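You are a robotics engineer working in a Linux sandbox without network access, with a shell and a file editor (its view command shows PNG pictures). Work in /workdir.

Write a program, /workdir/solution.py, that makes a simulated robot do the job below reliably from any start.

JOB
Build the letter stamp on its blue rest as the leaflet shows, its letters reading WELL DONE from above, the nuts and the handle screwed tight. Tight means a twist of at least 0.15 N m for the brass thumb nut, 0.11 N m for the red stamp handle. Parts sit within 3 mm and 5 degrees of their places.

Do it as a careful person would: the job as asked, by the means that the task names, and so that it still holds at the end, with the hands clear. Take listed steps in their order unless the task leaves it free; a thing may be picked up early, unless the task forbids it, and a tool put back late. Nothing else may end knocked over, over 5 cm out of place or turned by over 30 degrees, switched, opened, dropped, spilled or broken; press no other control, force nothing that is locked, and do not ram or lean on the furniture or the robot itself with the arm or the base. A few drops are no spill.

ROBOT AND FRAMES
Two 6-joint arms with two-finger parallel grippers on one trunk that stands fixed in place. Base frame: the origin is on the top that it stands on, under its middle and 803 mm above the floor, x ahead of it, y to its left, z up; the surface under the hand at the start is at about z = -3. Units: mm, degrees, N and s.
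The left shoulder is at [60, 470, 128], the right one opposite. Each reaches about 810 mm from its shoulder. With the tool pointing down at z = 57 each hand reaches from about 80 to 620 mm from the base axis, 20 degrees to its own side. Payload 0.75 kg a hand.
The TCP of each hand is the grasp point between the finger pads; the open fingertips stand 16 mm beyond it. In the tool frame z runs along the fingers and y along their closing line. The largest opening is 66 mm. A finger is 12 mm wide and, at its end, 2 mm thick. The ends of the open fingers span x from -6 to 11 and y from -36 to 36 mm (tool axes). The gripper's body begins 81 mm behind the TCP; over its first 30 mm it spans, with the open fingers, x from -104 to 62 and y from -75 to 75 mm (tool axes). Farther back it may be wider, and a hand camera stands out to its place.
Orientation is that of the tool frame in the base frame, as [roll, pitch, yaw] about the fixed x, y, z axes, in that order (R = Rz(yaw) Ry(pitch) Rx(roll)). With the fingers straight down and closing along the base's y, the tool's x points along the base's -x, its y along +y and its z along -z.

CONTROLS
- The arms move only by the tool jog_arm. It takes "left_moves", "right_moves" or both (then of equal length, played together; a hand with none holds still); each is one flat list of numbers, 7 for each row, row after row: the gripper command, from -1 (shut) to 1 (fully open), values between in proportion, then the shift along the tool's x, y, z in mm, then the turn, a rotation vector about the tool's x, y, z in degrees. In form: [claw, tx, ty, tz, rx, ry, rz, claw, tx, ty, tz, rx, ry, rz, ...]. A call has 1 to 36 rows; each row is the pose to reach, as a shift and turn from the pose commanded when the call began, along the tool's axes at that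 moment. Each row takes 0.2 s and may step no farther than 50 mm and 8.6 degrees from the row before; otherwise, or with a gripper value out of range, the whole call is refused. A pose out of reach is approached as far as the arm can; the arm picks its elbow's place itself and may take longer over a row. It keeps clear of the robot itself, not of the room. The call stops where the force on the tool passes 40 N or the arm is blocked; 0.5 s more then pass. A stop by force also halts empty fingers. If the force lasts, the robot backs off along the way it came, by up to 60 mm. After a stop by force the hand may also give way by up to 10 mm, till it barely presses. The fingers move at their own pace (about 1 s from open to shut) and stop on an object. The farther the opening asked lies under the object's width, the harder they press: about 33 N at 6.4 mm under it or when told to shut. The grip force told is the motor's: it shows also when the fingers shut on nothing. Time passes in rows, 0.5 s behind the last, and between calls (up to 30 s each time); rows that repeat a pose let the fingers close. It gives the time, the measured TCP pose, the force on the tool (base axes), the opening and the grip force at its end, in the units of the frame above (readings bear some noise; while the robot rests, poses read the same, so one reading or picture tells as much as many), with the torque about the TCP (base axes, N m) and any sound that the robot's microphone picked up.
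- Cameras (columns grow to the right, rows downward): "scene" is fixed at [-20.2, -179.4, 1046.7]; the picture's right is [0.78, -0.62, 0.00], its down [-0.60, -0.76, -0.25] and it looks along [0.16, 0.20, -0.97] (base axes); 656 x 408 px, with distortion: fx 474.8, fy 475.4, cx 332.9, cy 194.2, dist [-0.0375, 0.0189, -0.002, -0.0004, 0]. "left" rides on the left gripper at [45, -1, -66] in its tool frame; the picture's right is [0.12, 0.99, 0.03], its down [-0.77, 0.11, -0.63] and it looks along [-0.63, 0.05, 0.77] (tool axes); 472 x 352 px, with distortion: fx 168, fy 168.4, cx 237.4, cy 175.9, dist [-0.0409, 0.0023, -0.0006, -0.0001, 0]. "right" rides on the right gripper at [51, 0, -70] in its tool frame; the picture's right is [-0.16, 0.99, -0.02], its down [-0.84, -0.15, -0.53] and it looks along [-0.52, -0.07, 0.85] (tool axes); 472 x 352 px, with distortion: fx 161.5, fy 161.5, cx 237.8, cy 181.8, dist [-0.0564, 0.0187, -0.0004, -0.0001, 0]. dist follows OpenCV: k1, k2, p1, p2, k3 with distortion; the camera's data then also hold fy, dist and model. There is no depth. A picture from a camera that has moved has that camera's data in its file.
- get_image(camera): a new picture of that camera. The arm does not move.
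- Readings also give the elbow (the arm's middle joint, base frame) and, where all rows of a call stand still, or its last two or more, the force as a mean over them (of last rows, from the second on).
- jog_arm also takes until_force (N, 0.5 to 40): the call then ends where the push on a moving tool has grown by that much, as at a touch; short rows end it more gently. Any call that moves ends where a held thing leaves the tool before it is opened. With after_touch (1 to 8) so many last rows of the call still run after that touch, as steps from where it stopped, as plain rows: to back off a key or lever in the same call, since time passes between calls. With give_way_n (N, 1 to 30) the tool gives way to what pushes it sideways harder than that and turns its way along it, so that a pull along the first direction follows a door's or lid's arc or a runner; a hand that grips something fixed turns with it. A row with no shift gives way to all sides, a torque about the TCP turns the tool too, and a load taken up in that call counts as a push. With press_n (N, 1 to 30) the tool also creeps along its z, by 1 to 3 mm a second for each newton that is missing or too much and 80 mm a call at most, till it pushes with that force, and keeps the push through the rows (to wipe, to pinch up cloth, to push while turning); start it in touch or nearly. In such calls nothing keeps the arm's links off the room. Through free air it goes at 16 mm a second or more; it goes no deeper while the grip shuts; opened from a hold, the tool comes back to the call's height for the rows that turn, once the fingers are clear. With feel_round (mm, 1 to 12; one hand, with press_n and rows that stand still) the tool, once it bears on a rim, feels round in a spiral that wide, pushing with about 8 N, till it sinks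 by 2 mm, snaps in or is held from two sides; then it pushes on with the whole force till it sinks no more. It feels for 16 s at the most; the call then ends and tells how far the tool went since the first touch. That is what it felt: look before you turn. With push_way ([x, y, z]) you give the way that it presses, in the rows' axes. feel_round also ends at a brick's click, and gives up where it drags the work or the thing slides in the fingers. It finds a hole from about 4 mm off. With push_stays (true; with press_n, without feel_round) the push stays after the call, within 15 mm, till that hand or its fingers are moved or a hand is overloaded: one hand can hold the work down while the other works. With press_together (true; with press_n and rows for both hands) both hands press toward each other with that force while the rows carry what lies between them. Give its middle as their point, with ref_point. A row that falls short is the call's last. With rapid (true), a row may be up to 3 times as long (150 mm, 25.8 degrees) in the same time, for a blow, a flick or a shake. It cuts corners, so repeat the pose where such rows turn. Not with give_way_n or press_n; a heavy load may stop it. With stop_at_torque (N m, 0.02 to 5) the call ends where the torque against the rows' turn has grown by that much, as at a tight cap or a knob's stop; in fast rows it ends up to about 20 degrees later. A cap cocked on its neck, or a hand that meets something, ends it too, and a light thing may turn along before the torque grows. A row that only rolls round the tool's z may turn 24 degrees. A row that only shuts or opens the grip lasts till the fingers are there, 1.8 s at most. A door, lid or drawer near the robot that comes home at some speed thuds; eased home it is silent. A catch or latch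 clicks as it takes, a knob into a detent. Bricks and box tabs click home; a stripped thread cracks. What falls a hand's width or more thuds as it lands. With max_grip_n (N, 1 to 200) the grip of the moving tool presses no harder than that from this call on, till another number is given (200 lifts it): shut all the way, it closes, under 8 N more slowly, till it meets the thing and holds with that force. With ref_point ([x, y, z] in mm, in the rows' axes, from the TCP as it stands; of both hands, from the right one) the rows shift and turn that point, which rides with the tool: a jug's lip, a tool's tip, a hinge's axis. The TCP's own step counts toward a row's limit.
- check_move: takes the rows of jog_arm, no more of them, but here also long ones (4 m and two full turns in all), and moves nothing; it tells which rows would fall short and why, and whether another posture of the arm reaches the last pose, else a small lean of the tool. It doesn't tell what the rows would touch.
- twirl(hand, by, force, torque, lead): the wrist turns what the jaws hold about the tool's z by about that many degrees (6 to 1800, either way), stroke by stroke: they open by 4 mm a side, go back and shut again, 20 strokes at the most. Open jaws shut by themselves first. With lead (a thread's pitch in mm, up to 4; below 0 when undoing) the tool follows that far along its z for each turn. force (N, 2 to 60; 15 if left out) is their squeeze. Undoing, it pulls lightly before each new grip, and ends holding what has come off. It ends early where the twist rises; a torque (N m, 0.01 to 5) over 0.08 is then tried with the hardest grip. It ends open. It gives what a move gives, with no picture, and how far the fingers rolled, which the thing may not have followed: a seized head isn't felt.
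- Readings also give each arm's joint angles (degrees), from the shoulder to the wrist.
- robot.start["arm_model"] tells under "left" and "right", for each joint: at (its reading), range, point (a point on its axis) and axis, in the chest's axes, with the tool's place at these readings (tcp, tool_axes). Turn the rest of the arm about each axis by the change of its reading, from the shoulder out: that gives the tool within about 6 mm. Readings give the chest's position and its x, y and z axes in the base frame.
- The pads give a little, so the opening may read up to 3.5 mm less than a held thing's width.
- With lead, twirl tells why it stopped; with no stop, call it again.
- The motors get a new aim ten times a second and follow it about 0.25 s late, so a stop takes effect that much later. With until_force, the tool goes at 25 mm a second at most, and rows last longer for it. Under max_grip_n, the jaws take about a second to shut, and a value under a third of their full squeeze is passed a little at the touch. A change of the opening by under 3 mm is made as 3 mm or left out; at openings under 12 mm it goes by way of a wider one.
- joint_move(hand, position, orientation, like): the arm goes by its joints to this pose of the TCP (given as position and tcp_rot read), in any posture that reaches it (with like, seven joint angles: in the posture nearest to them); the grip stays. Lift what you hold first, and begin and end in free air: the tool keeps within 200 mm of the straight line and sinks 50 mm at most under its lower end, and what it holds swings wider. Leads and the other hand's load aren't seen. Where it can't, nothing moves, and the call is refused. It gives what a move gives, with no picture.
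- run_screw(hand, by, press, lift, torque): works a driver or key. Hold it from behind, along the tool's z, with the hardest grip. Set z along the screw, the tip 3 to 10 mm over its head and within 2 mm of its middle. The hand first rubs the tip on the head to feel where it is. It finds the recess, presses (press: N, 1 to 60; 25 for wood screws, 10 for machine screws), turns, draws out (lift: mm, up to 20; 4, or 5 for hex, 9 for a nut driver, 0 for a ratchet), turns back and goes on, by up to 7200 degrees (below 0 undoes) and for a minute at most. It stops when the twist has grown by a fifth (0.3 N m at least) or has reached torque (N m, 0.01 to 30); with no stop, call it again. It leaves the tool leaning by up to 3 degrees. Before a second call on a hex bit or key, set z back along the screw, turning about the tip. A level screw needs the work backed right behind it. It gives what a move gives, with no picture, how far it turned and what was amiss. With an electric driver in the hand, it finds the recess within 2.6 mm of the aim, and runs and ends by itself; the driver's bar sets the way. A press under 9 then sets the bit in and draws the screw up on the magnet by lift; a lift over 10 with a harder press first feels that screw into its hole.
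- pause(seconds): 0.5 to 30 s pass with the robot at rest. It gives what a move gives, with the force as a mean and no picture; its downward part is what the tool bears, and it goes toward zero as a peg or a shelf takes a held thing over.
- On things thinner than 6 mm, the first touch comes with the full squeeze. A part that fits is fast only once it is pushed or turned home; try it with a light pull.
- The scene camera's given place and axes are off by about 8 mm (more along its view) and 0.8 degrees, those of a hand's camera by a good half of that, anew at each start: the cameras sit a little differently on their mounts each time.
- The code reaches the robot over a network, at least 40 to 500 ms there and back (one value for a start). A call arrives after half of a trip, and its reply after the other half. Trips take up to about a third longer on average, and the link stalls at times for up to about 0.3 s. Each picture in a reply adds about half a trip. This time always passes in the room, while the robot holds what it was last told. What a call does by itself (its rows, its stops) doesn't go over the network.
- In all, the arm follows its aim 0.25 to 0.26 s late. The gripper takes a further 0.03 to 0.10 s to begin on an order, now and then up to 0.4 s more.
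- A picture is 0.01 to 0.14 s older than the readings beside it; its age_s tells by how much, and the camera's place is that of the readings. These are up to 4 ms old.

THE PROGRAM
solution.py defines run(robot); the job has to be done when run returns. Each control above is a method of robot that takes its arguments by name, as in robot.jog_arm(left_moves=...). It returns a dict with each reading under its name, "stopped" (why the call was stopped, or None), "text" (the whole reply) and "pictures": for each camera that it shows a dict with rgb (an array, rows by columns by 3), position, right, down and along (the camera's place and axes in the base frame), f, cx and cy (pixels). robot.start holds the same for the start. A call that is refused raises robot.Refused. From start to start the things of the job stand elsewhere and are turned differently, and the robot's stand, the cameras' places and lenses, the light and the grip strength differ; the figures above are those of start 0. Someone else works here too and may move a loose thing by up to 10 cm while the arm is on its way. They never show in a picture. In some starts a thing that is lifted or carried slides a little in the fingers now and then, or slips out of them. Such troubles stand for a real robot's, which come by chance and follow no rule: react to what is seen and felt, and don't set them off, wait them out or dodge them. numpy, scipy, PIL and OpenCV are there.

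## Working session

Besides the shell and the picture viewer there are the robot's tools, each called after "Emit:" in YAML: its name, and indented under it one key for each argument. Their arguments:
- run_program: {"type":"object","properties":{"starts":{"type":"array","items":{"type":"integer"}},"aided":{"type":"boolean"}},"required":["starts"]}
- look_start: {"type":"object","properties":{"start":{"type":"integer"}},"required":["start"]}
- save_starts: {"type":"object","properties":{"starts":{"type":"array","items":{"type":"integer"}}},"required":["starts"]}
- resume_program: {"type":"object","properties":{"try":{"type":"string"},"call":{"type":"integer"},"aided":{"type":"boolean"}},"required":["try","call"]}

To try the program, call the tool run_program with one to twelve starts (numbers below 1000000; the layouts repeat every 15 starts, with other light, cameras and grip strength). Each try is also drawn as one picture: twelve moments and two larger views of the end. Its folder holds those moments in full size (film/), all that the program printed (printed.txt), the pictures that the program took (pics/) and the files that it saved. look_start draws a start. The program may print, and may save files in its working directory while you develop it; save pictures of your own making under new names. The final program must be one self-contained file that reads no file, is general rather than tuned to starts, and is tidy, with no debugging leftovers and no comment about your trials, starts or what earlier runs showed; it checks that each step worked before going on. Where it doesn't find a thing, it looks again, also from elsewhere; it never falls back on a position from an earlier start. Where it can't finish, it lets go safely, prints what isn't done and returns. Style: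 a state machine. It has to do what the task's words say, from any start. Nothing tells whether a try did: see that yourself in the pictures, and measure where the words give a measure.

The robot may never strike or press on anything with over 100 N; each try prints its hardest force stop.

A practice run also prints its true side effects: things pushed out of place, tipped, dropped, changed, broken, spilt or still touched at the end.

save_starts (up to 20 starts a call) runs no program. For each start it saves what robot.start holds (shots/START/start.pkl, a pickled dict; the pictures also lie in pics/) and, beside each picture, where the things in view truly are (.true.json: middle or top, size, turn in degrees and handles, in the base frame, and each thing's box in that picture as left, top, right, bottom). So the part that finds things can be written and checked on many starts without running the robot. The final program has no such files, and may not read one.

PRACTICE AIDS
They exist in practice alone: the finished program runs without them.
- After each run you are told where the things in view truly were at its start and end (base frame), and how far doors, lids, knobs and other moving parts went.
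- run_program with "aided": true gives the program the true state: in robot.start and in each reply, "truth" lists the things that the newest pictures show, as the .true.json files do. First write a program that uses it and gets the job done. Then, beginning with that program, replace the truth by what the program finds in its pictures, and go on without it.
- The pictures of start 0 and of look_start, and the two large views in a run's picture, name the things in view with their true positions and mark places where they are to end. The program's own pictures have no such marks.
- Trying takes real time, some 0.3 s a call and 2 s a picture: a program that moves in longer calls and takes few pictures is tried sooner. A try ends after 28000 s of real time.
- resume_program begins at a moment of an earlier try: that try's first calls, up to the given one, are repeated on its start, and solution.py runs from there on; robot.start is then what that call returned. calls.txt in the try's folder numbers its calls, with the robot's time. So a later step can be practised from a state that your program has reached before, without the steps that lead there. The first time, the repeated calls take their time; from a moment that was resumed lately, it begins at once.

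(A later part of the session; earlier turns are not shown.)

```bash
cd /workdir && cat src/f_hand.py
```

```text
# ------------------------------------------------------------------ moving

DOWN = pose(rotation=np.diag([-1.0, 1, -1]))
TIP = 16.0
PAD_MIDDLE, PINCH = 3.0, 4.5
PIVOT = 1.0  # From here a part that slips round in the pads has the farthest to roll to their edges.
PADS = pose((PIVOT, 0, TIP - PINCH))
WIDEST = 66.0
WRIST_LIMIT = 173.0
TRAVEL_HEIGHT = 108.0
TRUNK_CLEAR = 150.0
SHOULDER_CLEAR = (0, 55, 125, 160, 180), (138, 181, 181, 158, 164)


class Trouble(Exception):
    """A step did not go as it should."""


class OutOfReach(Trouble):
    """The arm cannot get there."""


class Hand(Arm):
    """Moves an arm to true poses, leading each joint by as much as it trails its command.

    How far the joints trail, and where exactly the command stands, is learnt from each move.
    """

    def __init__(self, robot, belief, side):
        super().__init__(belief, side, robot.start)
        self.robot, self.reply, self.claw = robot, robot.start, 1.0
        self.drive = Belief()
        self.drive.reset("friction", (0.06, 0.15, 0.12, 0.06, 0.08, 0.06, 0.1))
        self.drive.reset("droop", (0.001, 0.15, 0.1, 0.001, 0.03, 0.001, 0.1))
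        self.lose_aim()

    def send(self, rows, options):
        try:
            self.reply = self.robot.jog_arm(**{self.side + "_moves": np.ravel(rows).round(4).tolist()}, **options)
        except self.robot.Refused:
            self.lose_aim()
            raise
        self.take(self.reply)
        return self.reply

    def lose_aim(self):
        """After a call that sets the command by itself, it is known only roughly."""
        self.aim = self.ease()
        self.drive.reset("aim", (4, 4, 8, 1, 1, 1))

    def trail(self, angles, ways):
        """By how much the joints trail their commands when they move these ways."""
        reach = (abs(self.linkage.load(angles)[1]) - 5) / 2.5 * np.eye(6)[1]
        friction = self.drive["friction"] + (0.2, 0.68, 0.46, 0.2, 0.25, 0.2, 0.22)
        droop = self.drive["droop"] + (0, -0.8, -0.46, 0, 0, 0, -0.3)
        return droop[:6] + droop[6] * reach + ways * (friction[:6] + friction[6] * reach)

    def learn_trail(self, moved):
        to_joints = np.linalg.inv(self.linkage.slope(self.angles)[1])

        def miss():
            aim = self.aim @ nudge(self.drive["aim"])
            ahead = np.r_[aim[:3, 3] - self.read[:3, 3], turn_of(aim @ inv(self.read))]
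            return to_joints @ ahead - self.trail(self.angles, self.ways * moved)

        scatter = to_joints * (0.45, 0.45, 0.45, 0.17, 0.17, 0.17)
        floor = np.where(moved, 0.06, (0.25, 0.9, 0.5, 0.25, 0.3, 0.25))
        self.drive.loosen("aim", (0.1, 0.1, 0.1, 0.02, 0.02, 0.02))
        self.drive.learn(miss, np.linalg.inv(scatter @ scatter.T), np.zeros(6), floor)
        self.aim = self.aim @ nudge(self.drive["aim"])
        self.drive.mean[self.drive.slots["aim"]] = 0

    def angles_for(self, goal, angles=None, unwind=True):
        """The readings at which the tool truly is at the goal, or None if it is out of reach.

        Unless it may unwind, the wrist rather stays at its limit than swings all the way round.
        """
        angles = self.angles if angles is None else angles
        for _ in range(3):
            angles = self.linkage.solve(goal @ inv(self.pose(angles)) @ self.linkage.chain(angles)[0], angles)
            if angles is None:
                return None
        return np.r_[angles[:5], np.clip(wrap(angles[5]) if unwind else angles[5], -WRIST_LIMIT, WRIST_LIMIT)]

    def reaches(self, goal):
        """Whether the tool gets to the goal from the height at which it travels, with some margin."""
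        return self.angles_for(flat(z=max(TRAVEL_HEIGHT - goal[2, 3], 0) + 15) @ goal) is not None

    def reaches_down_to(self, place):
        return self.reaches(pose(place[:3, 3]) @ DOWN)

    def cramped(self, angles):
        """By how much the gripper's body would be too near its shoulder, which depends on the wrist's angle."""
        tool = self.linkage.chain(angles)[0]
        least = np.interp(abs(wrap(angles[5] + 10)), *SHOULDER_CLEAR) * min(1, 1.09 - tool[2, 3] / 400)
        return max(0, least - norm((apply(tool, (0, 0, -110)) - self.linkage.points[0])[:2]))

    def jog(self, aims, **options):
        """Command a run of poses, one a row; a torque asked for may end it early."""
        while aims:
            rows = [np.r_[self.claw, six_of(inv(self.aim) @ aim)] for aim in aims[:36]]
            rows = list(itertools.takewhile(lambda row: norm(row[4:]) < 170, rows))
            reply = self.send(rows, options)
            self.aim, aims = aims[len(rows) - 1], aims[len(rows):]
            if reply["stopped"]:
                self.lose_aim()
                if "torque" in reply["stopped"]:
                    return
                raise Trouble(reply["stopped"])
            if any("out of reach" in key for key in reply):
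                self.lose_aim()
                raise OutOfReach("the %s hand fell short" % self.side)

    def line(self, start, goal, step):
        """Joint angles along a straight, eased line to the goal, up to so many mm a row."""
        end = self.angles_for(goal, start, unwind=min(goal[2, 3], self.pose(start)[2, 3]) > TRAVEL_HEIGHT - 15)
        if end is None:
            raise OutOfReach("a place is out of the %s hand's reach" % self.side)
        first, last = (self.linkage.chain(angles)[0] for angles in (start, end))
        length = norm(last[:3, 3] - first[:3, 3])
        swing = max(norm(turn_of(inv(first) @ last)), *(norm(self.linkage.slope(at)[1][3:] @ (end - start)) for at in (start, end)))
        count = int(max(1.6 * length / step, swing / 4.6, 1 + np.sqrt(length) / 1.4)) + 1
        path = [start]
        for share in (1 - np.cos(np.pi * np.arange(1, count + 1) / count)) / 2:
            between = self.linkage.chain(start + share * (end - start))[0]
            between[:3, 3] = first[:3, 3] + share * (last[:3, 3] - first[:3, 3])
            path.append(self.linkage.solve(between, path[-1]))
            if path[-1] is None:
                raise OutOfReach("the way is out of the %s hand's reach" % self.side)
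        return path[1:]

    def follow(self, path, **options):
        """Run through these joint angles, one set a row; tells which joints moved freely at the end."""
        aims, anchor, turned_at = [], self.angles, self.angles
        self.ways = self.ways * 0.5
        for angles in path:
            ways = np.where(abs(angles - anchor) > 0.03, np.sign(angles - anchor), self.ways)
            turned_at = np.where(ways != self.ways, anchor, turned_at)
            anchor, self.ways = np.where(abs(angles - anchor) > 0.03, angles, anchor), ways
            aims.append(self.linkage.chain(angles + self.trail(angles, ways))[0])
        self.jog(aims + aims[-1:], **options)
        return (self.angles - turned_at) * self.ways > 0.3

    def move(self, *goals, step=35.0, free=True):
        """Go through the goals; free tells that the hand touches nothing at the end."""
        path = [self.angles]
        for goal in goals:
            path += self.line(path[-1], goal, step)
        moved = self.follow(path[1:])
        if free:
            self.learn_trail(moved)

    def travel(self, goal, height=TRAVEL_HEIGHT, detour=False):
        """Go to the goal above everything on the table; by a detour if the trunk is in the way."""
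        start = self.pose()
        rise, over = (flat(z=max(height - end[2, 3], 0)) @ end for end in (start, goal))
        way = [rise] if rise[2, 3] - start[2, 3] > 3 else []
        nearest = min(np.linspace(rise[:3, 3], over[:3, 3]), key=lambda spot: norm(spot[:2]))
        if detour:
            way += [flat(x=max(TRUNK_CLEAR + 60 - end[0, 3], 0)) @ end for end in (rise, over)]
        elif norm(nearest[:2]) < min(TRUNK_CLEAR, norm(start[:2, 3]), norm(goal[:2, 3])) - 10:
            way.append(pose((TRUNK_CLEAR, nearest[1], nearest[2]), rise[:3, :3]))
        try:
            self.move(*way, over, *([goal] if over[2, 3] > goal[2, 3] else []))
        except OutOfReach:
            if detour:
                raise
            self.travel(goal, height, detour=True)

    def lift(self, by, **options):
        self.move(flat(z=by) @ self.pose(), **options)

    def ease(self):
        """The command that leaves the arm where it is, pressing on nothing."""
        self.ways = np.zeros(6)
        return self.linkage.chain(self.angles + self.trail(self.angles, self.ways))[0]

    def twist(self, by):
        """Roll the wrist alone, clockwise as seen from above."""
        start = self.ease()
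        start = start @ flat(yaw=yaw_of(inv(start) @ self.aim))
        self.jog([start @ flat(yaw=angle) for angle in np.linspace(0, by, 2 + int(abs(by) / 23))])

    def wind(self, by, press):
        """Turn the command on about the pivot, down the thread and press mm more."""
        steps = np.linspace(0, 1, 2 + int(by / 8))[1:]
        self.jog([self.aim @ flat(PIVOT, 0, share * (press + THREAD_PITCH * by / 360), share * by) @ flat(-PIVOT) for share in steps])

    def swing(self, by, rate, axis, press, **options):
        """Turn what the pads hold clockwise about its axis, which lies so far along the tool's x, aiming press mm below it."""
        path = [self.angles]
        for angle in np.linspace(0, by, 2 + int(abs(by) / rate))[1:]:
            depth = min(angle / 10, press) + THREAD_PITCH * angle / 360
            path.append(self.linkage.solve(self.read @ flat(axis, 0, depth, angle) @ flat(-axis), path[-1]))
            if path[-1] is None:
                raise OutOfReach("the %s hand cannot turn here" % self.side)
        self.follow(path[1:], rapid=rate > 8, **options)

    def torque(self):
        return self.reply[self.side + "_moment"][2]

    def open_to(self, width, **options):
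        rows = 2 + int(abs(width - self.opening) / 12)
        self.claw = float(np.clip(2 * width / WIDEST - 1, -1, 1))
        self.jog([self.ease()] * rows, **options)
```

```bash
cd /workdir && cat src/j_job.py
```

```text
# ----------------------------------------------------------------- the job

PATIENCE = 8
ELBOW_ROOM = 132.0
SLOW, BRISK = 7.5, 15.0
SNUG = 0.1
SAFE_SLIP = 36.0
WRIST_FRICTION = 0.04
ASKEW, FALLEN = 6.0, 25.0
LEAN_BACK, LEAN_AHEAD = -52.0, 36.0


class Job(Bench):
    """The state machine: each state does one step and returns the next state."""

    def __init__(self, robot):
        super().__init__(robot)
        self.part, self.yaw = self.rest, 0.0

    def run(self, state):
        """Whatever goes wrong in a state leads to a recovery, and at last to letting go."""
        while state:
            try:
                state = state()
            except Exception as trouble:
                print("%s: %s" % (self.part.name, trouble))
                self.part.troubles += 1
                way_out = {self.give_up: self.finish, self.finish: None}
                state = way_out.get(state, self.recover if self.part.troubles < PATIENCE else self.give_up)
        missing = [part.name for part in self.steps if not part.done]
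        print("Not done: %s." % ", ".join(missing) if missing else "The stamp is built.")

    def get_bearings(self):
        """Both hands look at the rest from several sides, which shows how their readings err."""
        self.use(None)
        self.find(self.rest)
        for side in ("right", "left"):
            self.use(side)
            missed, self.hand.claw = 0, 1.0
            for height, yaw in ((150, 0), (60, 10), (105, 70), (75, -60)):
                rest = self.rest.pose()
                self.hand.travel(self.vantage(rest[:3, 3], height + 50 * self.frame.placed, yaw_of(rest) + 90 + yaw), 60)
                missed += len(self.look(self.rest))
                if missed > 1:
                    self.rest.lose()
                    raise Trouble("the rest is no longer where it stood")
        return self.make_room if norm(self.rest.pose()[:2, 3]) < ELBOW_ROOM and not self.frame.placed else self.choose

    def make_room(self):
        """Draw the rest a little way from the trunk, end by end, so that a hand can turn above it."""
        rest, middle = self.rest, (LEDGE_FROM + LEDGE_TO + WALL_THICK) / 2
        spot = rest.pose()[:2, 3]
        goal = flat(*unit(spot) * min(ELBOW_ROOM + 8 - norm(spot), 38)) @ rest.pose()
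        grips = [flat(end * middle * rest.scale(), 0, REST_FLOOR + 2 + TIP, 90) @ DOWN @ flat(x=-3) for end in (-1, 1)]
        for _ in range(8):
            ways = [(goal @ grip - rest.pose() @ grip)[:2, 3] @ unit(spot) for grip in grips]
            if np.mean(ways) < 6 and max(ways) < 10:
                break
            self.use(rest.side)
            grip, hand = grips[np.argmax(ways)], self.hand
            hand.open_to(42)
            hand.travel(flat(z=25) @ rest.pose() @ grip, 70)
            self.look(rest)
            hand.move(rest.pose() @ grip, step=5, free=False)
            hand.open_to(0)
            hand.move(flat(*unit(spot) * min(max(ways) + 12, 32)) @ hand.pose(), step=4, free=False)
            hand.open_to(42)
            self.find(rest)
        return self.choose

    def choose(self):
        waiting = [part for part in self.steps if not part.done]
        if not waiting:
            return self.check_stamp
        for self.part in waiting:
            if not self.part.known and (self.part is waiting[0] or not self.part.letter):
                self.find(self.part)
        part = self.part = waiting[0]
        if not part.placed and norm(part.off_place()) < 70:
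            self.rest.stir(0.5)
            if self.rest in self.look(*self.stamp(), part):
                self.find(self.rest)
            if part.found_in_place():
                part.put_in_place()
        self.use_hand_for(part)
        return self.grasp if not part.placed else self.screw if part.torque else self.choose

    def use_hand_for(self, part):
        """Take a hand that reaches the part and, if either does, its place too."""
        def merit(side):
            return [self.hands[side].reaches_down_to(end) for end in (part.pose(), part.target())] + [side == part.side]

        self.use(max(SIDES, key=merit))

    def place_yaw(self, grip):
        """The yaw in its place at which the part, held by this grip, suits the wrist; and the wrist's angle."""
        part = self.part
        reached = [(yaw, self.hand.angles_for(part.target() @ flat(yaw=yaw) @ grip)) for yaw in part.turns]
        best = 155 * SIDES[self.hand.side] if part.torque else 0
        return min(((yaw, 999 if angles is None else angles[5]) for yaw, angles in reached), key=lambda pair: abs(pair[1] - best))

    def gets_home(self, grip):
        """Whether the part can be put in its place by this grip: no finger fits between the letters of a word."""
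        crosswise = self.part.letter and abs(grip[1, 1]) < 0.5
        return not crosswise and self.hand.reaches(self.part.target() @ flat(yaw=self.place_yaw(grip)[0]) @ grip)

    def choose_grip(self):
        """The tool's pose on the part that keeps the fingers clear of other parts and the wrist off its limits."""
        part, fingers = self.part, finger_shape(self.part.opening)
        others = np.vstack([apply(other.pose(), other.shape.seen_from(np.array([0, 0, 1e3]))[0] * other.scale())
                            for other in self.parts if other.known and other is not part])

        def cost(grip, own):
            goal = part.pose() @ grip
            angles = self.hand.angles_for(goal)
            if angles is None:
                return np.inf
            wrist = max(abs(angles[5]) - 5, 0)
            if not part.torque and self.gets_home(grip):
                wrist, own = max(wrist, abs(self.place_yaw(grip)[1])), own - 28
            failed = sum((goal[:3, 1] @ other[:3, 1] + 0.1) ** 4 * (norm(goal[:3, 3] - other[:3, 3]) < 10) for other in part.failed_grips)
            gap = min(fingers.gap(apply(inv(goal), others)), 4)
            return own + (wrist / 100) ** 6 + 6 * self.hand.cramped(angles) + 30 * failed - 3 * gap

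        return min(part.grips(), key=lambda option: cost(*option))[0]

    def grasp(self):
        part = self.part
        if tilt_of(part.pose()) > FALLEN:
            self.close_on(self.fallen_grip, part.width + 8)
            return self.set_down
        grip = self.choose_grip()
        self.close_on(lambda: part.pose() @ grip, part.opening)
        return self.carry if self.gets_home(grip) else self.set_down

    def close_on(self, grip, opening):
        """Take hold of the part; grip gives the tool's pose on it, as it is now believed to lie."""
        part, hand = self.part, self.hand
        part.failed_grips.append(grip())
        hand.claw = 2 * min(opening / WIDEST, 1) - 1
        hand.travel(flat(z=25) @ grip())
        if self.look(part):
            raise Trouble("it is no longer where it lay")
        if norm((grip() - hand.pose())[:2, 3]) > 1.5:
            hand.move(flat(z=15) @ grip())
        for _ in range(2):
            hand.move(grip(), step=5 if part.hint is None else 2, free=False)
            self.look(part)
            if abs(inv(grip()) @ hand.pose())[:3, 3].max() < 3:
                break
        else:
            raise Trouble("the fingers did not get down beside it")
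        hand.open_to(0, max_grip_n=200)
        if not self.holds():
            raise Trouble("the fingers did not close on it")
        part.failed_grips.pop()
        held = pose((inv(hand.pose()) @ part.pose())[:3, 3] * (1, 0, 1), (inv(grip()) @ part.pose())[:3, :3])
        tilt = spin = 0.3
        if part.torque:  # It is round, and may have lain a little askew if it had strayed.
            held, tilt, spin = held @ flat(yaw=np.degrees(np.arctan2(-held[1, 0], held[1, 1]))), 0.3 if part.hint is None else 6, 8
        part.put(hand, (0, 0, 0), held, (0.5, 0.15, 0.5, 0.2, tilt, spin))

    def spare_spot(self):
        """A pose on the bare table beyond the rest, on the hand's side, where the hand has room to lean."""
        side = SIDES[self.hand.side]
        return self.table.pose() @ flat(self.rest.pose()[0, 3] + 100 if self.rest.known else 280, 135 * side, 0, -90 * side)

    def shared_spot(self):
        """A pose on the bare table, clear of the rest, that both hands reach."""
        spots = [self.table.pose() @ flat(x, y, 0, -90 * SIDES[self.hand.side]) for y in (0, -40, 40) for x in range(150, 340, 20)]
        spots = [spot for spot in spots if all(hand.reaches_down_to(spot @ flat(z=150)) for hand in self.hands.values())]
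        return max(spots, key=lambda spot: min(self.rest.shape.gap(apply(inv(self.rest.pose()), spot[None, :3, 3])), 60))

    def fallen_grip(self):
        """The tool's pose across the head of a fallen part; it leans toward the head where there is room."""
        part, spare = self.part, self.spare_spot()
        head = part.point(z=part.tip + PINCH)
        upside_down = head[2, 2] < -0.93
        yaw = yaw_of(spare) if upside_down else np.degrees(np.arctan2(head[1, 2], head[0, 2]))
        if norm((head - spare)[:2, 3]) < 45 and (upside_down or head[:3, 2] @ spare[:3, 0] > 0.85):
            height, lean, aside = spare[2, 3] + (6 if upside_down else part.width / 2) + 1.5, LEAN_AHEAD, 0
        else:
            floor = spare[2, 3] + BOARD_TOP if part.letter else apply(part.pose(), part.shape.rows[:, :3])[:, 2].min()
            height, lean, aside = max(head[2, 3], floor + PINCH + 1.5), 0, 3 * ((part.troubles + 1) % 3 - 1)
        return flat(*head[:2, 3], height, yaw) @ leaning(lean) @ DOWN @ flat(-PAD_MIDDLE, aside, PINCH - TIP)

    def set_down(self):
        """Put the held part on the table, as nearly upright as the hand can lean, for either hand to take it afresh."""
        part, hand = self.part, self.hand
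        if self.is_fast():
            return self.screw
        held = DOWN @ inv(hand.pose()) @ part.pose()
        keeps = part.large or tilt_of(held) > FALLEN or not part.base.known or hand.reaches_down_to(part.target())
        spare = self.spare_spot() if keeps else self.shared_spot()
        lean = leaning(np.clip(wrap(-np.degrees(np.arctan2(held[0, 2], held[2, 2])) + 90) - 90, LEAN_BACK, LEAN_AHEAD))
        goal = spare @ flat(z=-apply(lean @ held, part.shape.rows[:, :3] * part.scale())[:, 2].min()) @ lean @ DOWN
        hand.travel(flat(z=25) @ goal)
        hand.move(goal, step=4, free=False)
        hand.open_to(part.opening)
        part.lose()
        hand.lift(50, step=15)
        part.set_downs += 1
        if part.set_downs > 3:
            raise Trouble("it had to be set down once more")
        return self.choose

    def holds(self):
        hand = self.hand
        return abs(hand.opening - self.part.width * self.part.scale()) < 2.5 and hand.reply[hand.side + "_grasp_force"] > 3

    def over_place(self, rise, aside=(0, 0)):
        """The tool's pose that puts the held part so high above its place."""
        return self.part.target() @ flat(*aside, rise, self.yaw) @ inv(self.part.pose()) @ self.hand.pose()

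    def watch(self):
        """Look at the held part and at the stamp; tells whether the stamp is where it was."""
        missing = self.look(self.part, *self.stamp())
        if not self.holds():
            raise Trouble("it slipped out of the fingers")
        return not set(self.stamp()[:2]) <= set(missing)

    def carry(self):
        part, hand = self.part, self.hand
        if self.is_fast():
            return self.screw
        hand.lift(25, step=12)
        if not self.holds():
            raise Trouble("it slipped out of the fingers")
        self.yaw = self.place_yaw(inv(part.pose()) @ hand.pose())[0]
        goal = self.over_place(part.entry + 35)
        if part.large:  # It would hide its place, so the hand first stops beside it.
            beside = [goal @ flat(y=way) for way in range(-100, 101, 20)]
            goal = max(beside, key=lambda aside: (hand.reaches(aside), aside[0, 3]))
        hand.travel(goal)
        if not self.watch():
            self.rest.lose()
            raise Trouble("the rest is no longer where it stood")
        if part.large:
            hand.move(self.over_place(part.entry + 20))
        askew = part.torque and tilt_of(DOWN @ inv(hand.pose()) @ part.pose()) > ASKEW and part.set_downs < 3
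        return self.set_down if askew else self.seat

    def seat(self):
        """Lower the part onto its place, in a widening spiral of tries, until it sinks in."""
        part = self.part
        entry = part.entry * part.scale()
        for attempt in range(12):
            height = self.touch(0.5 * np.sqrt(max(attempt - 1, 0)) * np.array([np.cos(2.4 * attempt), np.sin(2.4 * attempt)]))
            if not part.torque and height < entry - part.sink / 2:
                return self.push_home
            if part.torque and self.thread_takes():
                return self.screw
        raise Trouble("it does not go into its place")

    def touch(self, aside):
        """Lower the held part so far beside its place; tells how high above the place it stops."""
        part, hand = self.part, self.hand
        entry = part.entry * part.scale()
        hand.move(self.over_place(entry + 7, aside), step=15)
        self.watch()
        for rise in (3.5, 3, 2.5):
            hand.move(self.over_place(entry + rise, aside), step=15)
            if norm(part.off_place()[:2] - aside) < max(part.play[0], 0.6):
                break
        hand.move(self.over_place(entry - 4, aside), step=2, free=False)
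        return self.height_after_touch()

    def jostle(self):
        """After a touch, the held part and the stamp may have shifted a little."""
        for part in self.stamp() + [self.part]:
            part.stir(0.6 if part.placed else 0.05)

    def height_after_touch(self):
        self.jostle()
        self.watch()
        return self.part.off_place()[2]

    def roll_left(self):
        """How much farther the wrist can turn clockwise."""
        return WRIST_LIMIT - 5 + self.hand.angles[5] * SIDES[self.hand.side]

    def run_down(self, rate, axis, press):
        """Turn the held part as far as the wrist goes; tells whether it ran freely."""
        hand = self.hand
        wrist = hand.angles[5]
        hand.swing(self.roll_left(), rate, axis, press, stop_at_torque=SNUG)
        self.part.rise -= THREAD_PITCH * abs(hand.angles[5] - wrist) / 360
        return not hand.reply["stopped"]

    def thread_takes(self):
        """Give the part a first turn; if that does not put it on its thread, wind the wrist back above it."""
        part, hand = self.part, self.hand
        wrist = hand.angles[5]
        self.run_down(SLOW, (inv(hand.pose()) @ part.pose())[0, 3], 3)
        self.height_after_touch()
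        if part.off_thread() < 0.2 or self.is_fast():
            return True
        hand.lift(part.entry + 8 - part.off_place()[2])
        hand.twist(-abs(hand.angles[5] - wrist))
        return False

    def is_fast(self):
        """Whether the held part is caught on its thread, so that the plate follows a light tug."""
        part, hand = self.part, self.hand
        if not part.at_thread():
            return False
        self.look()
        start, held, top = hand.pose(), part.pose(), self.plate.point(z=PLATE_THICK)
        spots = apply(top, np.mgrid[-74:75:2, -28:29:2, :1].reshape(3, -1).T * part.scale())
        before = self.view.colours(spots, self.stack)
        hand.move(pose(top[:3, :3] @ np.r_[np.copysign(4, part.off_place()[:2]), 1.5]) @ start, step=3, free=False)
        self.look()
        if_free, if_fast = (norm(self.view.colours(spots + way, self.stack) - before) for way in (0, (part.pose() - held)[:3, 3]))
        if np.nansum(if_fast ** 2 - 1.5 * if_free ** 2) > 0:
            return False
        hand.move(start, step=3, free=False)
        self.rest.stir(0.3)
        self.height_after_touch()
        return True

    def push_home(self):
        for depth in (1.5, 2.5, 3.5):
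            self.hand.move(self.over_place(-depth), step=4, free=False)
            if self.height_after_touch() < depth:
                return self.release
        raise Trouble("it sticks on its way down")

    def regrip(self, force):
        """Take a fresh grip on the part on its thread, with the wrist wound back."""
        part, hand = self.part, self.hand
        part.put_in_place()
        hand.open_to(part.parting)
        self.jostle()
        grip = flat(z=max(part.rise - 1, 0)) @ part.grip(0, PIVOT)
        yaw, wrist = self.place_yaw(grip)
        grip = flat(yaw=yaw) @ grip
        way = (part.target() @ flat(z=grip[2, 3]) - hand.pose())[:3, 3]
        if norm(way) > 12:
            hand.travel(flat(z=18) @ part.target() @ grip)
        else:
            if norm(way[:2]) > 5 or way[2] > 1.5:  # The fingertips would sweep the part or the plate.
                hand.move(pose(way) @ hand.pose(), step=5)
            hand.twist((hand.angles[5] - wrist) * SIDES[hand.side])
        missing = self.look(*self.stamp(), part)
        if part in missing:
            moved = missing[0] if self.frame in missing else part
            moved.lose()
            raise Trouble("the %s is not in its place" % moved.name)
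        goal = part.target() @ flat(*part.off_place()[:2]) @ grip
        for tolerance in (1.0, 1.3, 1.6):
            if norm((inv(goal) @ hand.pose())[:3, 3]) > tolerance:
                hand.move(goal, step=5)
        hand.open_to(0, max_grip_n=force)
        if not self.holds():
            raise Trouble("the fingers did not close on it")

    def screw(self):
        """Run the part down its thread; a nut would slip in this light grip, so its last turns are left."""
        part = self.part
        if part.placed and part.rise < part.last_turns * THREAD_PITCH:
            return self.tighten
        self.regrip(14)
        free = self.run_down(BRISK if part.rise > 2.3 * THREAD_PITCH else SLOW, PIVOT, np.clip(part.rise - 2, 0, 3))
        return self.screw if free else self.tighten

    def tighten(self):
        """Twist on with the hardest grip, until the torque is well above what is asked."""
        part, peaks = self.part, [SNUG]
        while not part.tight:
            if len(peaks) > 30 or part.rise < -3 * THREAD_PITCH:
                part.rise = 0.0
                raise Trouble("it takes only %.2f N m" % peaks[-1])
            self.regrip(200)
            peaks.append(self.twist_on(peaks[-1]))
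            part.tight |= sum(peak > part.torque + 0.025 for peak in peaks) > 2  # The grip gives no more.
        part.rise = 0.0
        return self.centre if part is self.handle else self.release

    def twist_on(self, expected):
        """Turn by notches, short ones against a load, and no farther than the pads may slip; tells the peak torque."""
        part, hand = self.part, self.hand
        gripped, torques, loaded = hand.pose() @ PADS, [0.0, min(expected, SNUG)], 0.0
        while not part.tight and loaded < SAFE_SLIP and self.roll_left() > 18 and abs((inv(hand.pose() @ PADS) @ gripped)[0, 3]) < 3.5:
            free = max(torques[-4:]) < 0.07
            notch, loaded = (3 * part.notch, 0.0) if free else (part.notch, loaded + part.notch)
            hand.wind(notch, 1.0 if len(torques) == 2 else 0.0)
            part.rise -= THREAD_PITCH * notch / 360
            torques.append(hand.torque() - WRIST_FRICTION)
            part.tight = np.mean(torques[-3:]) > part.torque + 0.055 or torques[-1] > part.torque + 0.1
        return np.convolve([0.0] + torques[2:], (0.5, 0.5)).max()

    def tighten_again(self):
        """Drawing down the second nut has levelled the plate under the first."""
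        self.part = self.nuts[0]
        self.part.tight = False
        self.use_hand_for(self.part)
        return self.tighten

    def centre(self):
        """The frame has some play on its ledges: slide the stamp to their middle by its handle."""
        for _ in range(4):
            self.frame.stir()
            self.look(*self.stamp())
            way = (self.frame.target() - self.frame.pose())[:2, 3]
            if norm(way) < 1.3:
                break
            self.hand.move(flat(*way) @ self.hand.pose(), free=False)
        return self.release

    def release(self):
        part, hand = self.part, self.hand
        hand.open_to(part.parting)
        self.jostle()
        part.put_in_place()
        hand.lift(45, step=20)
        if part in self.look(*self.stamp(), part) and not part.tight:
            part.lose()
            raise Trouble("it did not stay in its place")
        if part.letter and all(block.placed for block in self.blocks):
            return self.check_letters
        return self.tighten_again if part is self.nuts[1] else self.choose

    def check_letters(self):
        """Before the plate covers them, each letter has to be seen upright in its slot."""
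        doubtful = self.blocks
        for x, yaw in ((0, 0), (-25, 30), (25, -30)):
            if doubtful and self.go_over(self.frame.point(x)[:2, 3], 100, yaw_of(self.frame.pose()) + 90 + yaw, "left"):
                missing = self.look(*self.stamp(), *doubtful)
                doubtful = [block for block in doubtful
                            if block in missing or read_letter(self.view, block, block.pose())[1:] != (block.letter, 0)]
        for self.part in doubtful:
            self.part.lose()
        if doubtful:
            raise Trouble("it is not upright in its slot")
        return self.choose

    def check_stamp(self):
        """Measure from two sides how far the parts on top sit from their places."""
        parts = [self.frame, self.plate, *self.nuts, self.handle]
        for part in parts:
            self.belief.loosen(part, (1, 1, 1, 0.5, 0.5, 1))
        unseen = set(parts)
        for yaw in (-35, 35):
            if self.go_over(self.rest.pose()[:2, 3], 125, yaw_of(self.rest.pose()) + 90 + yaw, "right"):
                unseen &= set(self.look(*self.stamp(), self.handle))
        self.part = self.handle
        if unseen & {self.frame, self.handle} or self.frame.off_place()[2] > 2:
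            self.frame.lose()
            raise Trouble("the stamp does not lie on its ledges")
        if norm(self.frame.off_place()[:2]) > 2.4 and self.handle.troubles < PATIENCE:
            self.handle.troubles += 3
            self.use_hand_for(self.handle)
            self.regrip(200)
            return self.centre
        for part in parts:
            aside, height = norm(part.off_place()[:2]), part.off_place()[2]
            if part in unseen or max(aside, height) > 3 or tilt_of(part.pose()) > 5:
                print("The %s does not seem to sit right in its place." % part.name)
        return self.finish

    def recover(self):
        part = self.part
        hand = self.hand = self.holder() or self.hand
        if part.carrier is hand and self.holds():
            if not self.rest.known:
                self.find(self.rest)
            self.use(hand.side)
            return self.carry if part.troubles % 2 else self.set_down
        if part.known and part.base and not part.placed:
            part.lose()
        elif part.known and part.torque:  # Slipping off a part on its thread can throw the stamp off its ledges.
            self.frame.lose()
        hand.open_to(max(part.parting, hand.opening), max_grip_n=200)
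        hand.travel(flat(z=max(TRAVEL_HEIGHT - hand.pose()[2, 3], 0)) @ hand.pose())
        return self.choose if self.rest.known else self.get_bearings

    def give_up(self):
        """Set down what is still held."""
        self.hand = self.holder() or self.hand
        if self.part.carrier is self.hand and self.holds():
            self.part.set_downs = 0
            self.set_down()
        return self.finish

    def finish(self):
        self.hand.open_to(max(self.part.parting, self.hand.opening))
        self.use(None)


def run(robot):
    job = Job(robot)
    job.run(job.get_bearings)
```

```bash
cd /workdir && cat src/i_bench.py src/h_parts.py
```

```text
# --------------------------------------------------------------- the bench

SIDES = {"left": 1, "right": -1}
SEARCH_SPOTS = [(x, y) for x in (15, 100, 185, 270) for y in (-230, 230)] + [(125, 0), (165, 0), (215, 0), (280, 0)]


class Bench:
    """Both hands and all the parts; looks at them, and looks for them."""

    def __init__(self, robot):
        self.robot, self.belief = robot, Belief()
        belief = self.belief
        belief.reset("scale", [3.0])
        self.table = Table(belief)
        self.hands = {side: Hand(robot, belief, side) for side in ("right", "left")}
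        self.rest = Rest(belief)
        self.frame = Frame(belief, self.rest, (0, 0, LEDGE_TOP))
        self.plate = Plate(belief, self.frame, (0, 0, COLLAR_TOP))
        self.blocks = [Block(belief, self.frame, (*slot_place(row, column), FRAME_THICK - STEM_TOP), letter)
                       for row, word in enumerate(("WELL", "DONE")) for column, letter in enumerate(word)]
        self.nuts = [Nut(belief, self.frame, (x, 0, COLLAR_TOP + PLATE_THICK)) for x in (-STUD_AT, STUD_AT)]
        self.handle = Handle(belief, self.plate, (0, 0, PLATE_THICK))
        self.stack = Stack(self.frame, self.plate)
        self.steps = [self.frame, *self.blocks, self.plate, *self.nuts, self.handle]
        self.parts = [self.rest] + self.steps
        self.hand, self.view = self.hands["right"], None

    def use(self, side):
        """Work on with this hand, with the other one out of the way; None clears both."""
        for other, hand in self.hands.items():
            parking = flat(280, 310 * SIDES[other], 135) @ DOWN
            if other != side and norm(hand.pose()[:3, 3] - parking[:3, 3]) > 40:
                hand.travel(parking)
        self.hand = self.hands.get(side, self.hand)

    def holder(self):
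        """The hand that holds a part, if one does."""
        return next((part.carrier for part in self.parts if isinstance(part.carrier, Hand)), None)

    def stamp(self):
        """The parts by which the stamp shows, as far as it is built."""
        return [self.rest] + [part for part in (self.frame, *self.nuts) if part.done and self.frame.placed]

    def shown(self, part):
        """The thing as which the part is seen."""
        return self.stack if part is self.frame and self.plate.placed else part

    def look(self, *parts):
        """Take a picture and learn from it; returns those of the parts that are not where they should show."""
        side = self.hand.side
        self.view = View(self.hand, self.robot.get_image(camera=side)["pictures"][side], self.parts)
        if self.hand is not self.holder():
            self.track(self.view.fingers, convincing=0.75)
        missing = [part for part in dict.fromkeys(parts) if not self.track(self.shown(part))]
        if self.plate.placed and self.frame in parts and self.frame not in missing:
            self.plate.stir(0.3)
            fit = Fit(self.view, self.plate)
            if fit.support > 0.5 and fit.surprise < 5:
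                fit.accept()
        return missing

    def track(self, part, convincing=0.45):
        """Learn from the part's edges in the view, allowing for a slide; tells whether it is there or out of sight."""
        fit = Fit(self.view, part)
        if fit.count < 20:
            return True
        if part is self.rest:  # Where little of it shows, its long edges fit anywhere along themselves.
            convincing = max(convincing, 0.75 - fit.count / 600)
        if fit.support < 0.62 or fit.surprise > 3.5:
            firm = self.belief.mean.copy(), self.belief.cov.copy()
            part.stir()
            slid = Fit(self.view, part)
            if slid.support > max(convincing, fit.support + (0.05 if fit.surprise < 4.5 else -0.05)):
                fit = slid
            else:
                self.belief.mean, self.belief.cov = firm
        if fit.support > min(0.33 + fit.surprise / 30, 0.45) and fit.surprise < 6:
            fit.accept()
            return True
        return False

    def vantage(self, spot, height, yaw):
        """A tool pose within reach from which the camera sees the spot, if it can between the fingers."""
        goal, shoulder = flat(*spot[:2], height, yaw) @ DOWN @ flat(x=-15), self.hand.linkage.points[0, :2]
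        for post, least in ((np.zeros(2), 125), (shoulder, 162)):
            goal[:2, 3] = post + (goal[:2, 3] - post) * max(1, least / norm(goal[:2, 3] - post))
        while norm(goal[:2, 3] - shoulder) > 450 and not self.hand.reaches(goal):
            goal[:2, 3] -= 10 * unit(goal[:2, 3] - shoulder)
        return goal

    def find(self, part):
        """Look for the part, first where it was last seen, then all over the table."""
        if part.known:
            part.lose()
        known = [other.pose()[:2, 3] for other in self.steps if other.carrier is self.table and other.side == part.side]
        near = known[-1] if known else (165, 0) if part is self.rest else (100, 230 * SIDES[part.side])
        spots = SEARCH_SPOTS if part.hint is None else SEARCH_SPOTS + [tuple(part.hint)]
        spots = sorted(spots, key=lambda spot: norm(np.subtract(spot, near if part.hint is None else part.hint)))
        for again in (False, True):
            least, untried, tried, yaw = 0.46 if part.hint is None else 0.32, [], [], 50 * ((again + part.troubles + 1) % 3 - 1)
            for spot in spots:
                if self.go_over(spot, 130, yaw, part.side):
                    least = max(least - 0.08, 0.11)
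                    untried = sorted(untried + self.guesses(part, spot, 130, self.floor_at(spot, part))[:3], key=by_score)
                while untried and untried[-1][0] > least:
                    guess = untried.pop()[1]
                    if all(norm(guess[:2, 3] - other) > 15 for other in tried):
                        tried.append(guess[:2, 3])
                        if self.examine(part, guess, yaw, again or part.hint is not None):
                            return
                        part.carrier = None
        raise Trouble("the %s is nowhere to be seen" % part.name)

    def go_over(self, spot, height, yaw, side):
        """Look down on the spot with the nearer free hand; tells whether it could."""
        free = [other for other, hand in self.hands.items() if hand is not self.holder()]
        self.use(max(free, key=lambda other: SIDES[other] * (spot[1] + 140 * SIDES[side])))
        self.hand.claw = 1.0
        try:
            self.hand.travel(self.vantage(spot, height, yaw), min(height, TRAVEL_HEIGHT))
        except OutOfReach:
            return False
        self.look()
        return True

    def floor_at(self, spot, part):
        """The height at which the part would lie at the spot: on its board, unless it has strayed."""
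        floor = self.table.pose()[2, 3] + part.shelf
        if part.hint is None:
            return floor
        under = [other.point(*other.shape.middle)[2, 3] - 3 for other in self.parts if other.large and other.known and other is not part
                 and other.shape.hides(np.array([0, 0, 1e4]), apply(inv(other.pose()), [(*spot, floor - 50)]))[0]]
        return max([floor - part.shelf / 3] + under)

    def guesses(self, part, spot, reach, floor):
        """Poses near the spot at which the part may stand, the likeliest first; its twin is left out."""
        if part in (self.rest, self.frame) and self.plate.placed:  # The plate hides most of it.
            above = (COLLAR_TOP + LEDGE_TOP * (part is self.rest)) * part.scale()
            return [(score, placed @ flat(z=-above)) for score, placed in self.guesses(self.plate, spot, reach, floor + above)]
        eye, top = self.view.camera()[:3, 3], part.shape.middle
        twins = [unit(apply(other.pose(), top) - eye) for other in self.steps if other.known and other is not part and other.name == part.name]
        return [(score, placed) for score, placed in Chart(self.view, part, (*spot, floor + top[2]), reach).upright(floor)
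                if all(norm(unit(apply(placed, top) - eye) - twin) > 0.06 for twin in twins)]

    def examine(self, part, guess, yaw, strayed):
        """Look closely at a guess, and take it as the part's pose if it proves right.

        A part that may have strayed can lie at any height or tilt, so it takes a second view.
        """
        spot, height, yaw = guess[:2, 3], *((115, wrap(yaw_of(guess) + 90, 180)) if part.large else (95, yaw))
        if not self.go_over(spot, height, yaw, part.side):
            return False
        floor, tilt = self.floor_at(spot, part), 4 if strayed and part.large and part.shelf else 0.1
        aside = 7 if part is self.rest and self.plate.placed else 2.5
        spread = (aside, aside, 0.02 if part is self.rest else 8 if strayed else 2.5, tilt, tilt, 3 if part.large else 7)
        guesses = self.guesses(part, spot, 25, floor)[:3]
        fit = next(filter(self.is_right, (self.try_pose(part, placed, spread) for _, placed in guesses)), None)
        if not fit and strayed and part.tilts and guesses:
            fit = self.try_fallen(part, guesses[0][1])
        if not fit:
            return False
        if not part.large:
            fit.floor[6] = 4.0  # From afar, a shadow is easily taken for part of it.
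        if tilt_of(part.pose()) < 1:
            self.belief.loosen(part, (30, 30, 0, 0, 0, 10))
        fit.accept()
        return not strayed or (self.go_over(part.pose()[:2, 3], height, yaw + 55, part.side) and not self.look(part))

    def try_pose(self, part, placed, spread):
        """The fit of the part from about this pose, turned as its letter or the stamp's axes ask."""
        turned = read_letter(self.view, part, placed)[2] if part.letter else 180 * (part.large and abs(wrap(yaw_of(placed) + 90)) > 90)
        part.put(self.table, (0, 0, 0), inv(self.table.pose()) @ placed @ flat(yaw=turned), spread)
        return Fit(self.view, self.shown(part))

    def is_right(self, fit):
        """Whether the part's edges, colour and letter are there."""
        part, placed = fit.thing, self.view.camera() @ fit.placed
        support, marks = fit.support, fit.marks if fit.edges.marks.any() else 0.55
        if part in self.nuts:  # Brass may be as bright as its ground, and the hole's rim shines.
            support, marks = support + 0.1, 0.55 * shows_nut_top(self.view, part, placed)
        if fit.count < 25 or support < 0.5 or support + marks < 1 + fit.surprise / 30:
            return False
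        if part.letter:
            match, *reading = read_letter(self.view, part, placed)
            if match < 0.75 or reading != [part.letter, 0]:
                return False
        covered = part is self.stack or (part is self.rest and (self.frame.placed or self.plate.placed))
        skin, hidden = (part.rim, 70) if covered else (part.skin, 25)
        return np.percentile(likeness(face_values(self.view, part, placed, skin[None]), part.colour), hidden) > 0.12

    def try_fallen(self, part, guess):
        """The best fit of the part lying at any tilt where the guess shows, if there is a fair one."""
        match, letter, _ = max(read_letter(self.view, part, guess @ flat(yaw=yaw)) for yaw in range(0, 90, 10))
        if match > 0.75 and letter != part.letter:
            return None
        spread, rated = (5, 5, 5, 8, 8, 15), []
        turned_over = [(0.6, guess @ flat(z=NUT_TOP) @ leaning(180))] if part in self.nuts else []
        for cover, placed in Chart(self.view, part, apply(guess, part.shape.middle / 2), 20).fallen() + turned_over:
            fit = self.try_pose(part, placed, spread)
            facing = -unit(fit.placed[:3, 3]) @ fit.placed[:3, 2]
            if part in self.nuts and facing > 0.6 and not shows_nut_top(self.view, part, self.view.camera() @ fit.placed):
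                continue
            marks = max(facing, 0) * (fit.marks - 0.5) if part.letter else 0
            on_its_side = abs(tilt_of(placed) - 85) < 10
            if fit.support > (0.47 if part.letter else 0.42):
                rated.append((cover + fit.support + marks + 0.08 * on_its_side, fit, part.offset))
        _, fit, part.offset = max(rated, key=by_score, default=(0, None, pose()))
        return fit


# ------------------------------------------------------------------- parts

class Part:
    """A part whose pose is kept relative to what carries it: the table, another part or a hand.

    It is laid out shelf above the table; fallen, it may lie at one of the tilts and show a sole
    of another colour. Its place in the stamp is home, a point of its base, at any of its turns.
    It is gripped with the fingertips at the height tip, and meets its base entry above its place.
    """

    side, shelf, sole, tilts = "right", 0.0, 0.0, ()
    shaky, slack, size_doubt, sizes = 1.0, 0.0, 0.05, (1.0,)
    period, turns = 180, (0, 180)
    opening = parting = WIDEST
    sink, torque, letter = 4.0, None, None

    def __init__(self, belief, base=None, home=None):
        self.belief, self.base, self.home, self.members = belief, base, home, (self,)
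        self.carrier, self.seat, self.offset = None, np.zeros(3), pose()
        self.rise, self.tight = 0.0, False
        self.hint, self.troubles, self.set_downs, self.failed_grips = None, 0, 0, []
        belief.reset((self, "size"), [self.size_doubt])

    @property
    def large(self):
        return self.shape.radius > 50

    @property
    def known(self):
        return self.carrier is not None and self.carrier.known

    @property
    def placed(self):
        return self.carrier is not None and self.carrier is self.base

    @property
    def done(self):
        return self.placed and (self.tight or not self.torque)

    def scale(self):
        return 1 + self.belief["scale"][0] / 100

    def size(self):
        """The scale at which it appears in pictures, where rounded edges mislead."""
        return self.scale() + self.belief[self, "size"][0] / 100

    def pose(self):
        if self.carrier is None:
            raise Trouble("it is not known where the %s is" % self.name)
        return self.carrier.pose() @ pose(self.seat * self.scale()) @ self.offset @ nudge(self.belief[self])

    def point(self, x=0.0, y=0.0, z=0.0):
        """The pose of a point of the part, given in nominal mm."""
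        return self.pose() @ pose(np.multiply((x, y, z), self.scale()))

    def target(self):
        return self.base.point(*self.home)

    def off_place(self):
        return (inv(self.target()) @ self.pose())[:3, 3]

    def found_in_place(self):
        """Whether it was found in its place, or on the thread above it."""
        x, y, z = self.off_place()
        turned = abs(wrap(yaw_of(inv(self.target()) @ self.pose()) - np.array(self.turns))).min()
        return np.hypot(x, y) < 3 and tilt_of(self.pose()) < 3 and (z < self.entry + 2 if self.torque else z < 3 - self.large and turned < 10)

    def at_thread(self):
        """Whether it is so near its thread that it may have caught."""
        return bool(self.torque) and self.base.known and norm(self.off_place()[:2]) < 8 and self.off_place()[2] < self.entry + 9

    def off_thread(self):
        """Below zero where its hole has gone over the stud: the higher and the farther aside, the more."""
        return self.off_place()[2] - self.entry * self.scale() + norm(self.off_place()[:2]) / 2

    def grip(self, yaw, shift=PAD_MIDDLE, lean=0.0):
        return flat(z=self.tip * self.scale(), yaw=yaw) @ leaning(lean) @ DOWN @ flat(-shift, 0, -TIP)

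    def grips(self):
        """The tool's possible poses on the part, each with a cost."""
        return [(self.grip(yaw, shift), abs(shift) / 5) for yaw in (0, 180) for shift in (0, 15, -15, 30, -30)]

    def put(self, carrier, seat, offset, spread):
        self.carrier, self.seat, self.offset = carrier, np.array(seat, float), offset
        self.belief.reset(self, spread)

    def put_in_place(self):
        """It sits in its place, or as far up its thread as it has still to be turned."""
        if self.torque and not self.placed:
            self.rise = np.clip(self.off_place()[2] + 0.5, 0, self.entry - self.sink)
        self.put(self.base, self.home, flat(z=max(self.rise, 0)), self.play)

    def lose(self):
        self.hint, self.carrier, self.tight = self.pose()[:2, 3], None, False

    def stir(self, share=1.0):
        """It may have slid since it was last seen: in its place within its play, else freely."""
        if self.placed:
            self.belief.fade(self, self.play, np.sqrt(1 - share ** 2))
        elif isinstance(self.carrier, Hand):
            self.belief.loosen(self, share * np.array([3, 0.2, 4, 0.3, 3, 0.5]))
        else:
            self.belief.loosen(self, share * np.array([4, 4, 0.2, 0.1, 0.1, min(200 / self.shape.radius, 8)]))


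class Rest(Part):
    name, shape, colour, skin = "rest", rest_shape(), (-151, 0.32), polygon(74)
    rim = np.vstack([rectangle(length, REST_WIDTH - 6) for length in (30, 90, 150, 170)])
    sizes = (0.88, 0.92, 0.96, 1.0, 1.04, 1.08)  # It is looked for before the scale is known.


class Frame(Part):
    name, shape, colour, skin = "frame", frame_shape(), (60, 0.16), polygon(10) * (8, 1)
    shelf, width, tip, entry = RUNNER_TOP, FRAME_WIDTH, 1.0, WALL_TOP - LEDGE_TOP
    play = (1.5, 1.5, 0.2, 0.15, 0.1, 1.0)


class Plate(Part):
    name, shape, colour, skin = "plate", plate_shape(), (30, 0.5), polygon(36) * (2.5, 1)
    shelf, width, tip, entry = RUNNER_TOP, PLATE_WIDTH, -1.0, STUD_TOP - COLLAR_TOP
    play = (0.45, 0.45, 0.2, 0.2, 0.1, 0.4)


class Block(Part):
    COLOURS = {"W": (9, 0.68), "E": (51, 0.71), "L": (111, 0.52), "D": (-140, 0.45), "O": (26, 0.67), "N": (-71, 0.37)}
    side, skin = "left", np.vstack([rectangle(14.2, width) for width in (3, 8, 13)])
    shelf, shaky, size_doubt, period = BOARD_TOP, 12.0, 1.0, 90
    sole, tilts = STEM_WIDTH, (22, 45, 65, 85, 112, 140, 180)
    width, tip, entry, opening, parting = 16.3, STEM_TOP + 2, STEM_TOP, 31.0, 23.0
    play = (0.5, 0.5, 0.3, 0.2, 0.2, 2.0)

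    def __init__(self, belief, base, home, letter):
        super().__init__(belief, base, home)
        self.name, self.letter = "letter " + letter, letter
        self.shape, self.colour = block_shape(letter), self.COLOURS[letter]
        self.turns = (0, 180) if letter in "ON" else (0,)

    def grips(self):
        return [(self.grip(yaw, lean=lean), abs(lean) / 2) for yaw in range(0, 360, 90) for lean in (0, 7, -7)]


class Nut(Part):
    name, shape, colour, skin = "nut", nut_shape(), (47, 0.66), polygon(15)
    shaky, size_doubt, period, turns = 12.0, 1.0, 1, range(0, 360, 10)
    width, tip, entry, opening, parting = 21.0, 4.0, STUD_TOP - COLLAR_TOP - PLATE_THICK, 30.0, 37.0
    shelf, tilts = BOARD_TOP, (20, 40, 65, 90, 115, 140, 160, 180)
    sink, torque, notch, last_turns = 1.2, 0.15, 6.0, 2.3
    play = (0.3, 0.3, 0.6, 0.2, 0.2, 12)

    def grips(self):
        return [(self.grip(yaw), 0) for yaw in range(0, 360, 15)]


class Handle(Nut):
    name, shape, colour, skin = "handle", handle_shape(), (7, 0.7), polygon(22)
    width, tip, entry, opening, parting = 30.0, 25.0, PLATE_STUD_TOP - PLATE_THICK, 44.0, 46.0
    tilts, sink, torque, notch, last_turns = (30, 55, 79, 100, 125), 3.5, 0.11, 2.0, -1.0
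```

```bash
cd /workdir && cat runs/052_start92/calls.txt | cut -c1-600; cat runs/052_start92/printed.txt; ls runs/052_start92 runs/052_start92/pics
```

```text
1 1.1 s jog_arm
2 2.6 s jog_arm
3 3.9 s jog_arm
4 5.3 s jog_arm
5 6.4 s jog_arm
6 7.8 s jog_arm
7 9.0 s jog_arm
8 10.3 s jog_arm
9 11.5 s jog_arm
10 12.8 s jog_arm
11 14.0 s jog_arm
12 15.4 s jog_arm
13 16.6 s jog_arm
14 18.0 s jog_arm
15 19.1 s jog_arm
rest: a place is out of the right hand's reach
rest: a place is out of the right hand's reach
rest: a place is out of the right hand's reach
rest: a place is out of the right hand's reach
rest: a place is out of the right hand's reach
rest: a place is out of the right hand's reach
rest: a place is out of the right hand's reach
rest: a place is out of the right hand's reach
rest: a place is out of the right hand's reach
Not done: frame, letter W, letter E, letter L, letter L, letter D, letter O, letter N, letter E, plate, nut, nut, handle.
runs/052_start92:
calls.txt
film
film.png
pics
printed.txt
solution.py

runs/052_start92/pics:
000_left.json
000_left.png
000_right.json
000_right.png
000_scene.json
000_scene.png
```

Emit:
save_starts:
  starts: [92]

```text
shots/92: start.pkl, pics/000_scene.true.json, pics/000_right.true.json, pics/000_left.true.json
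```

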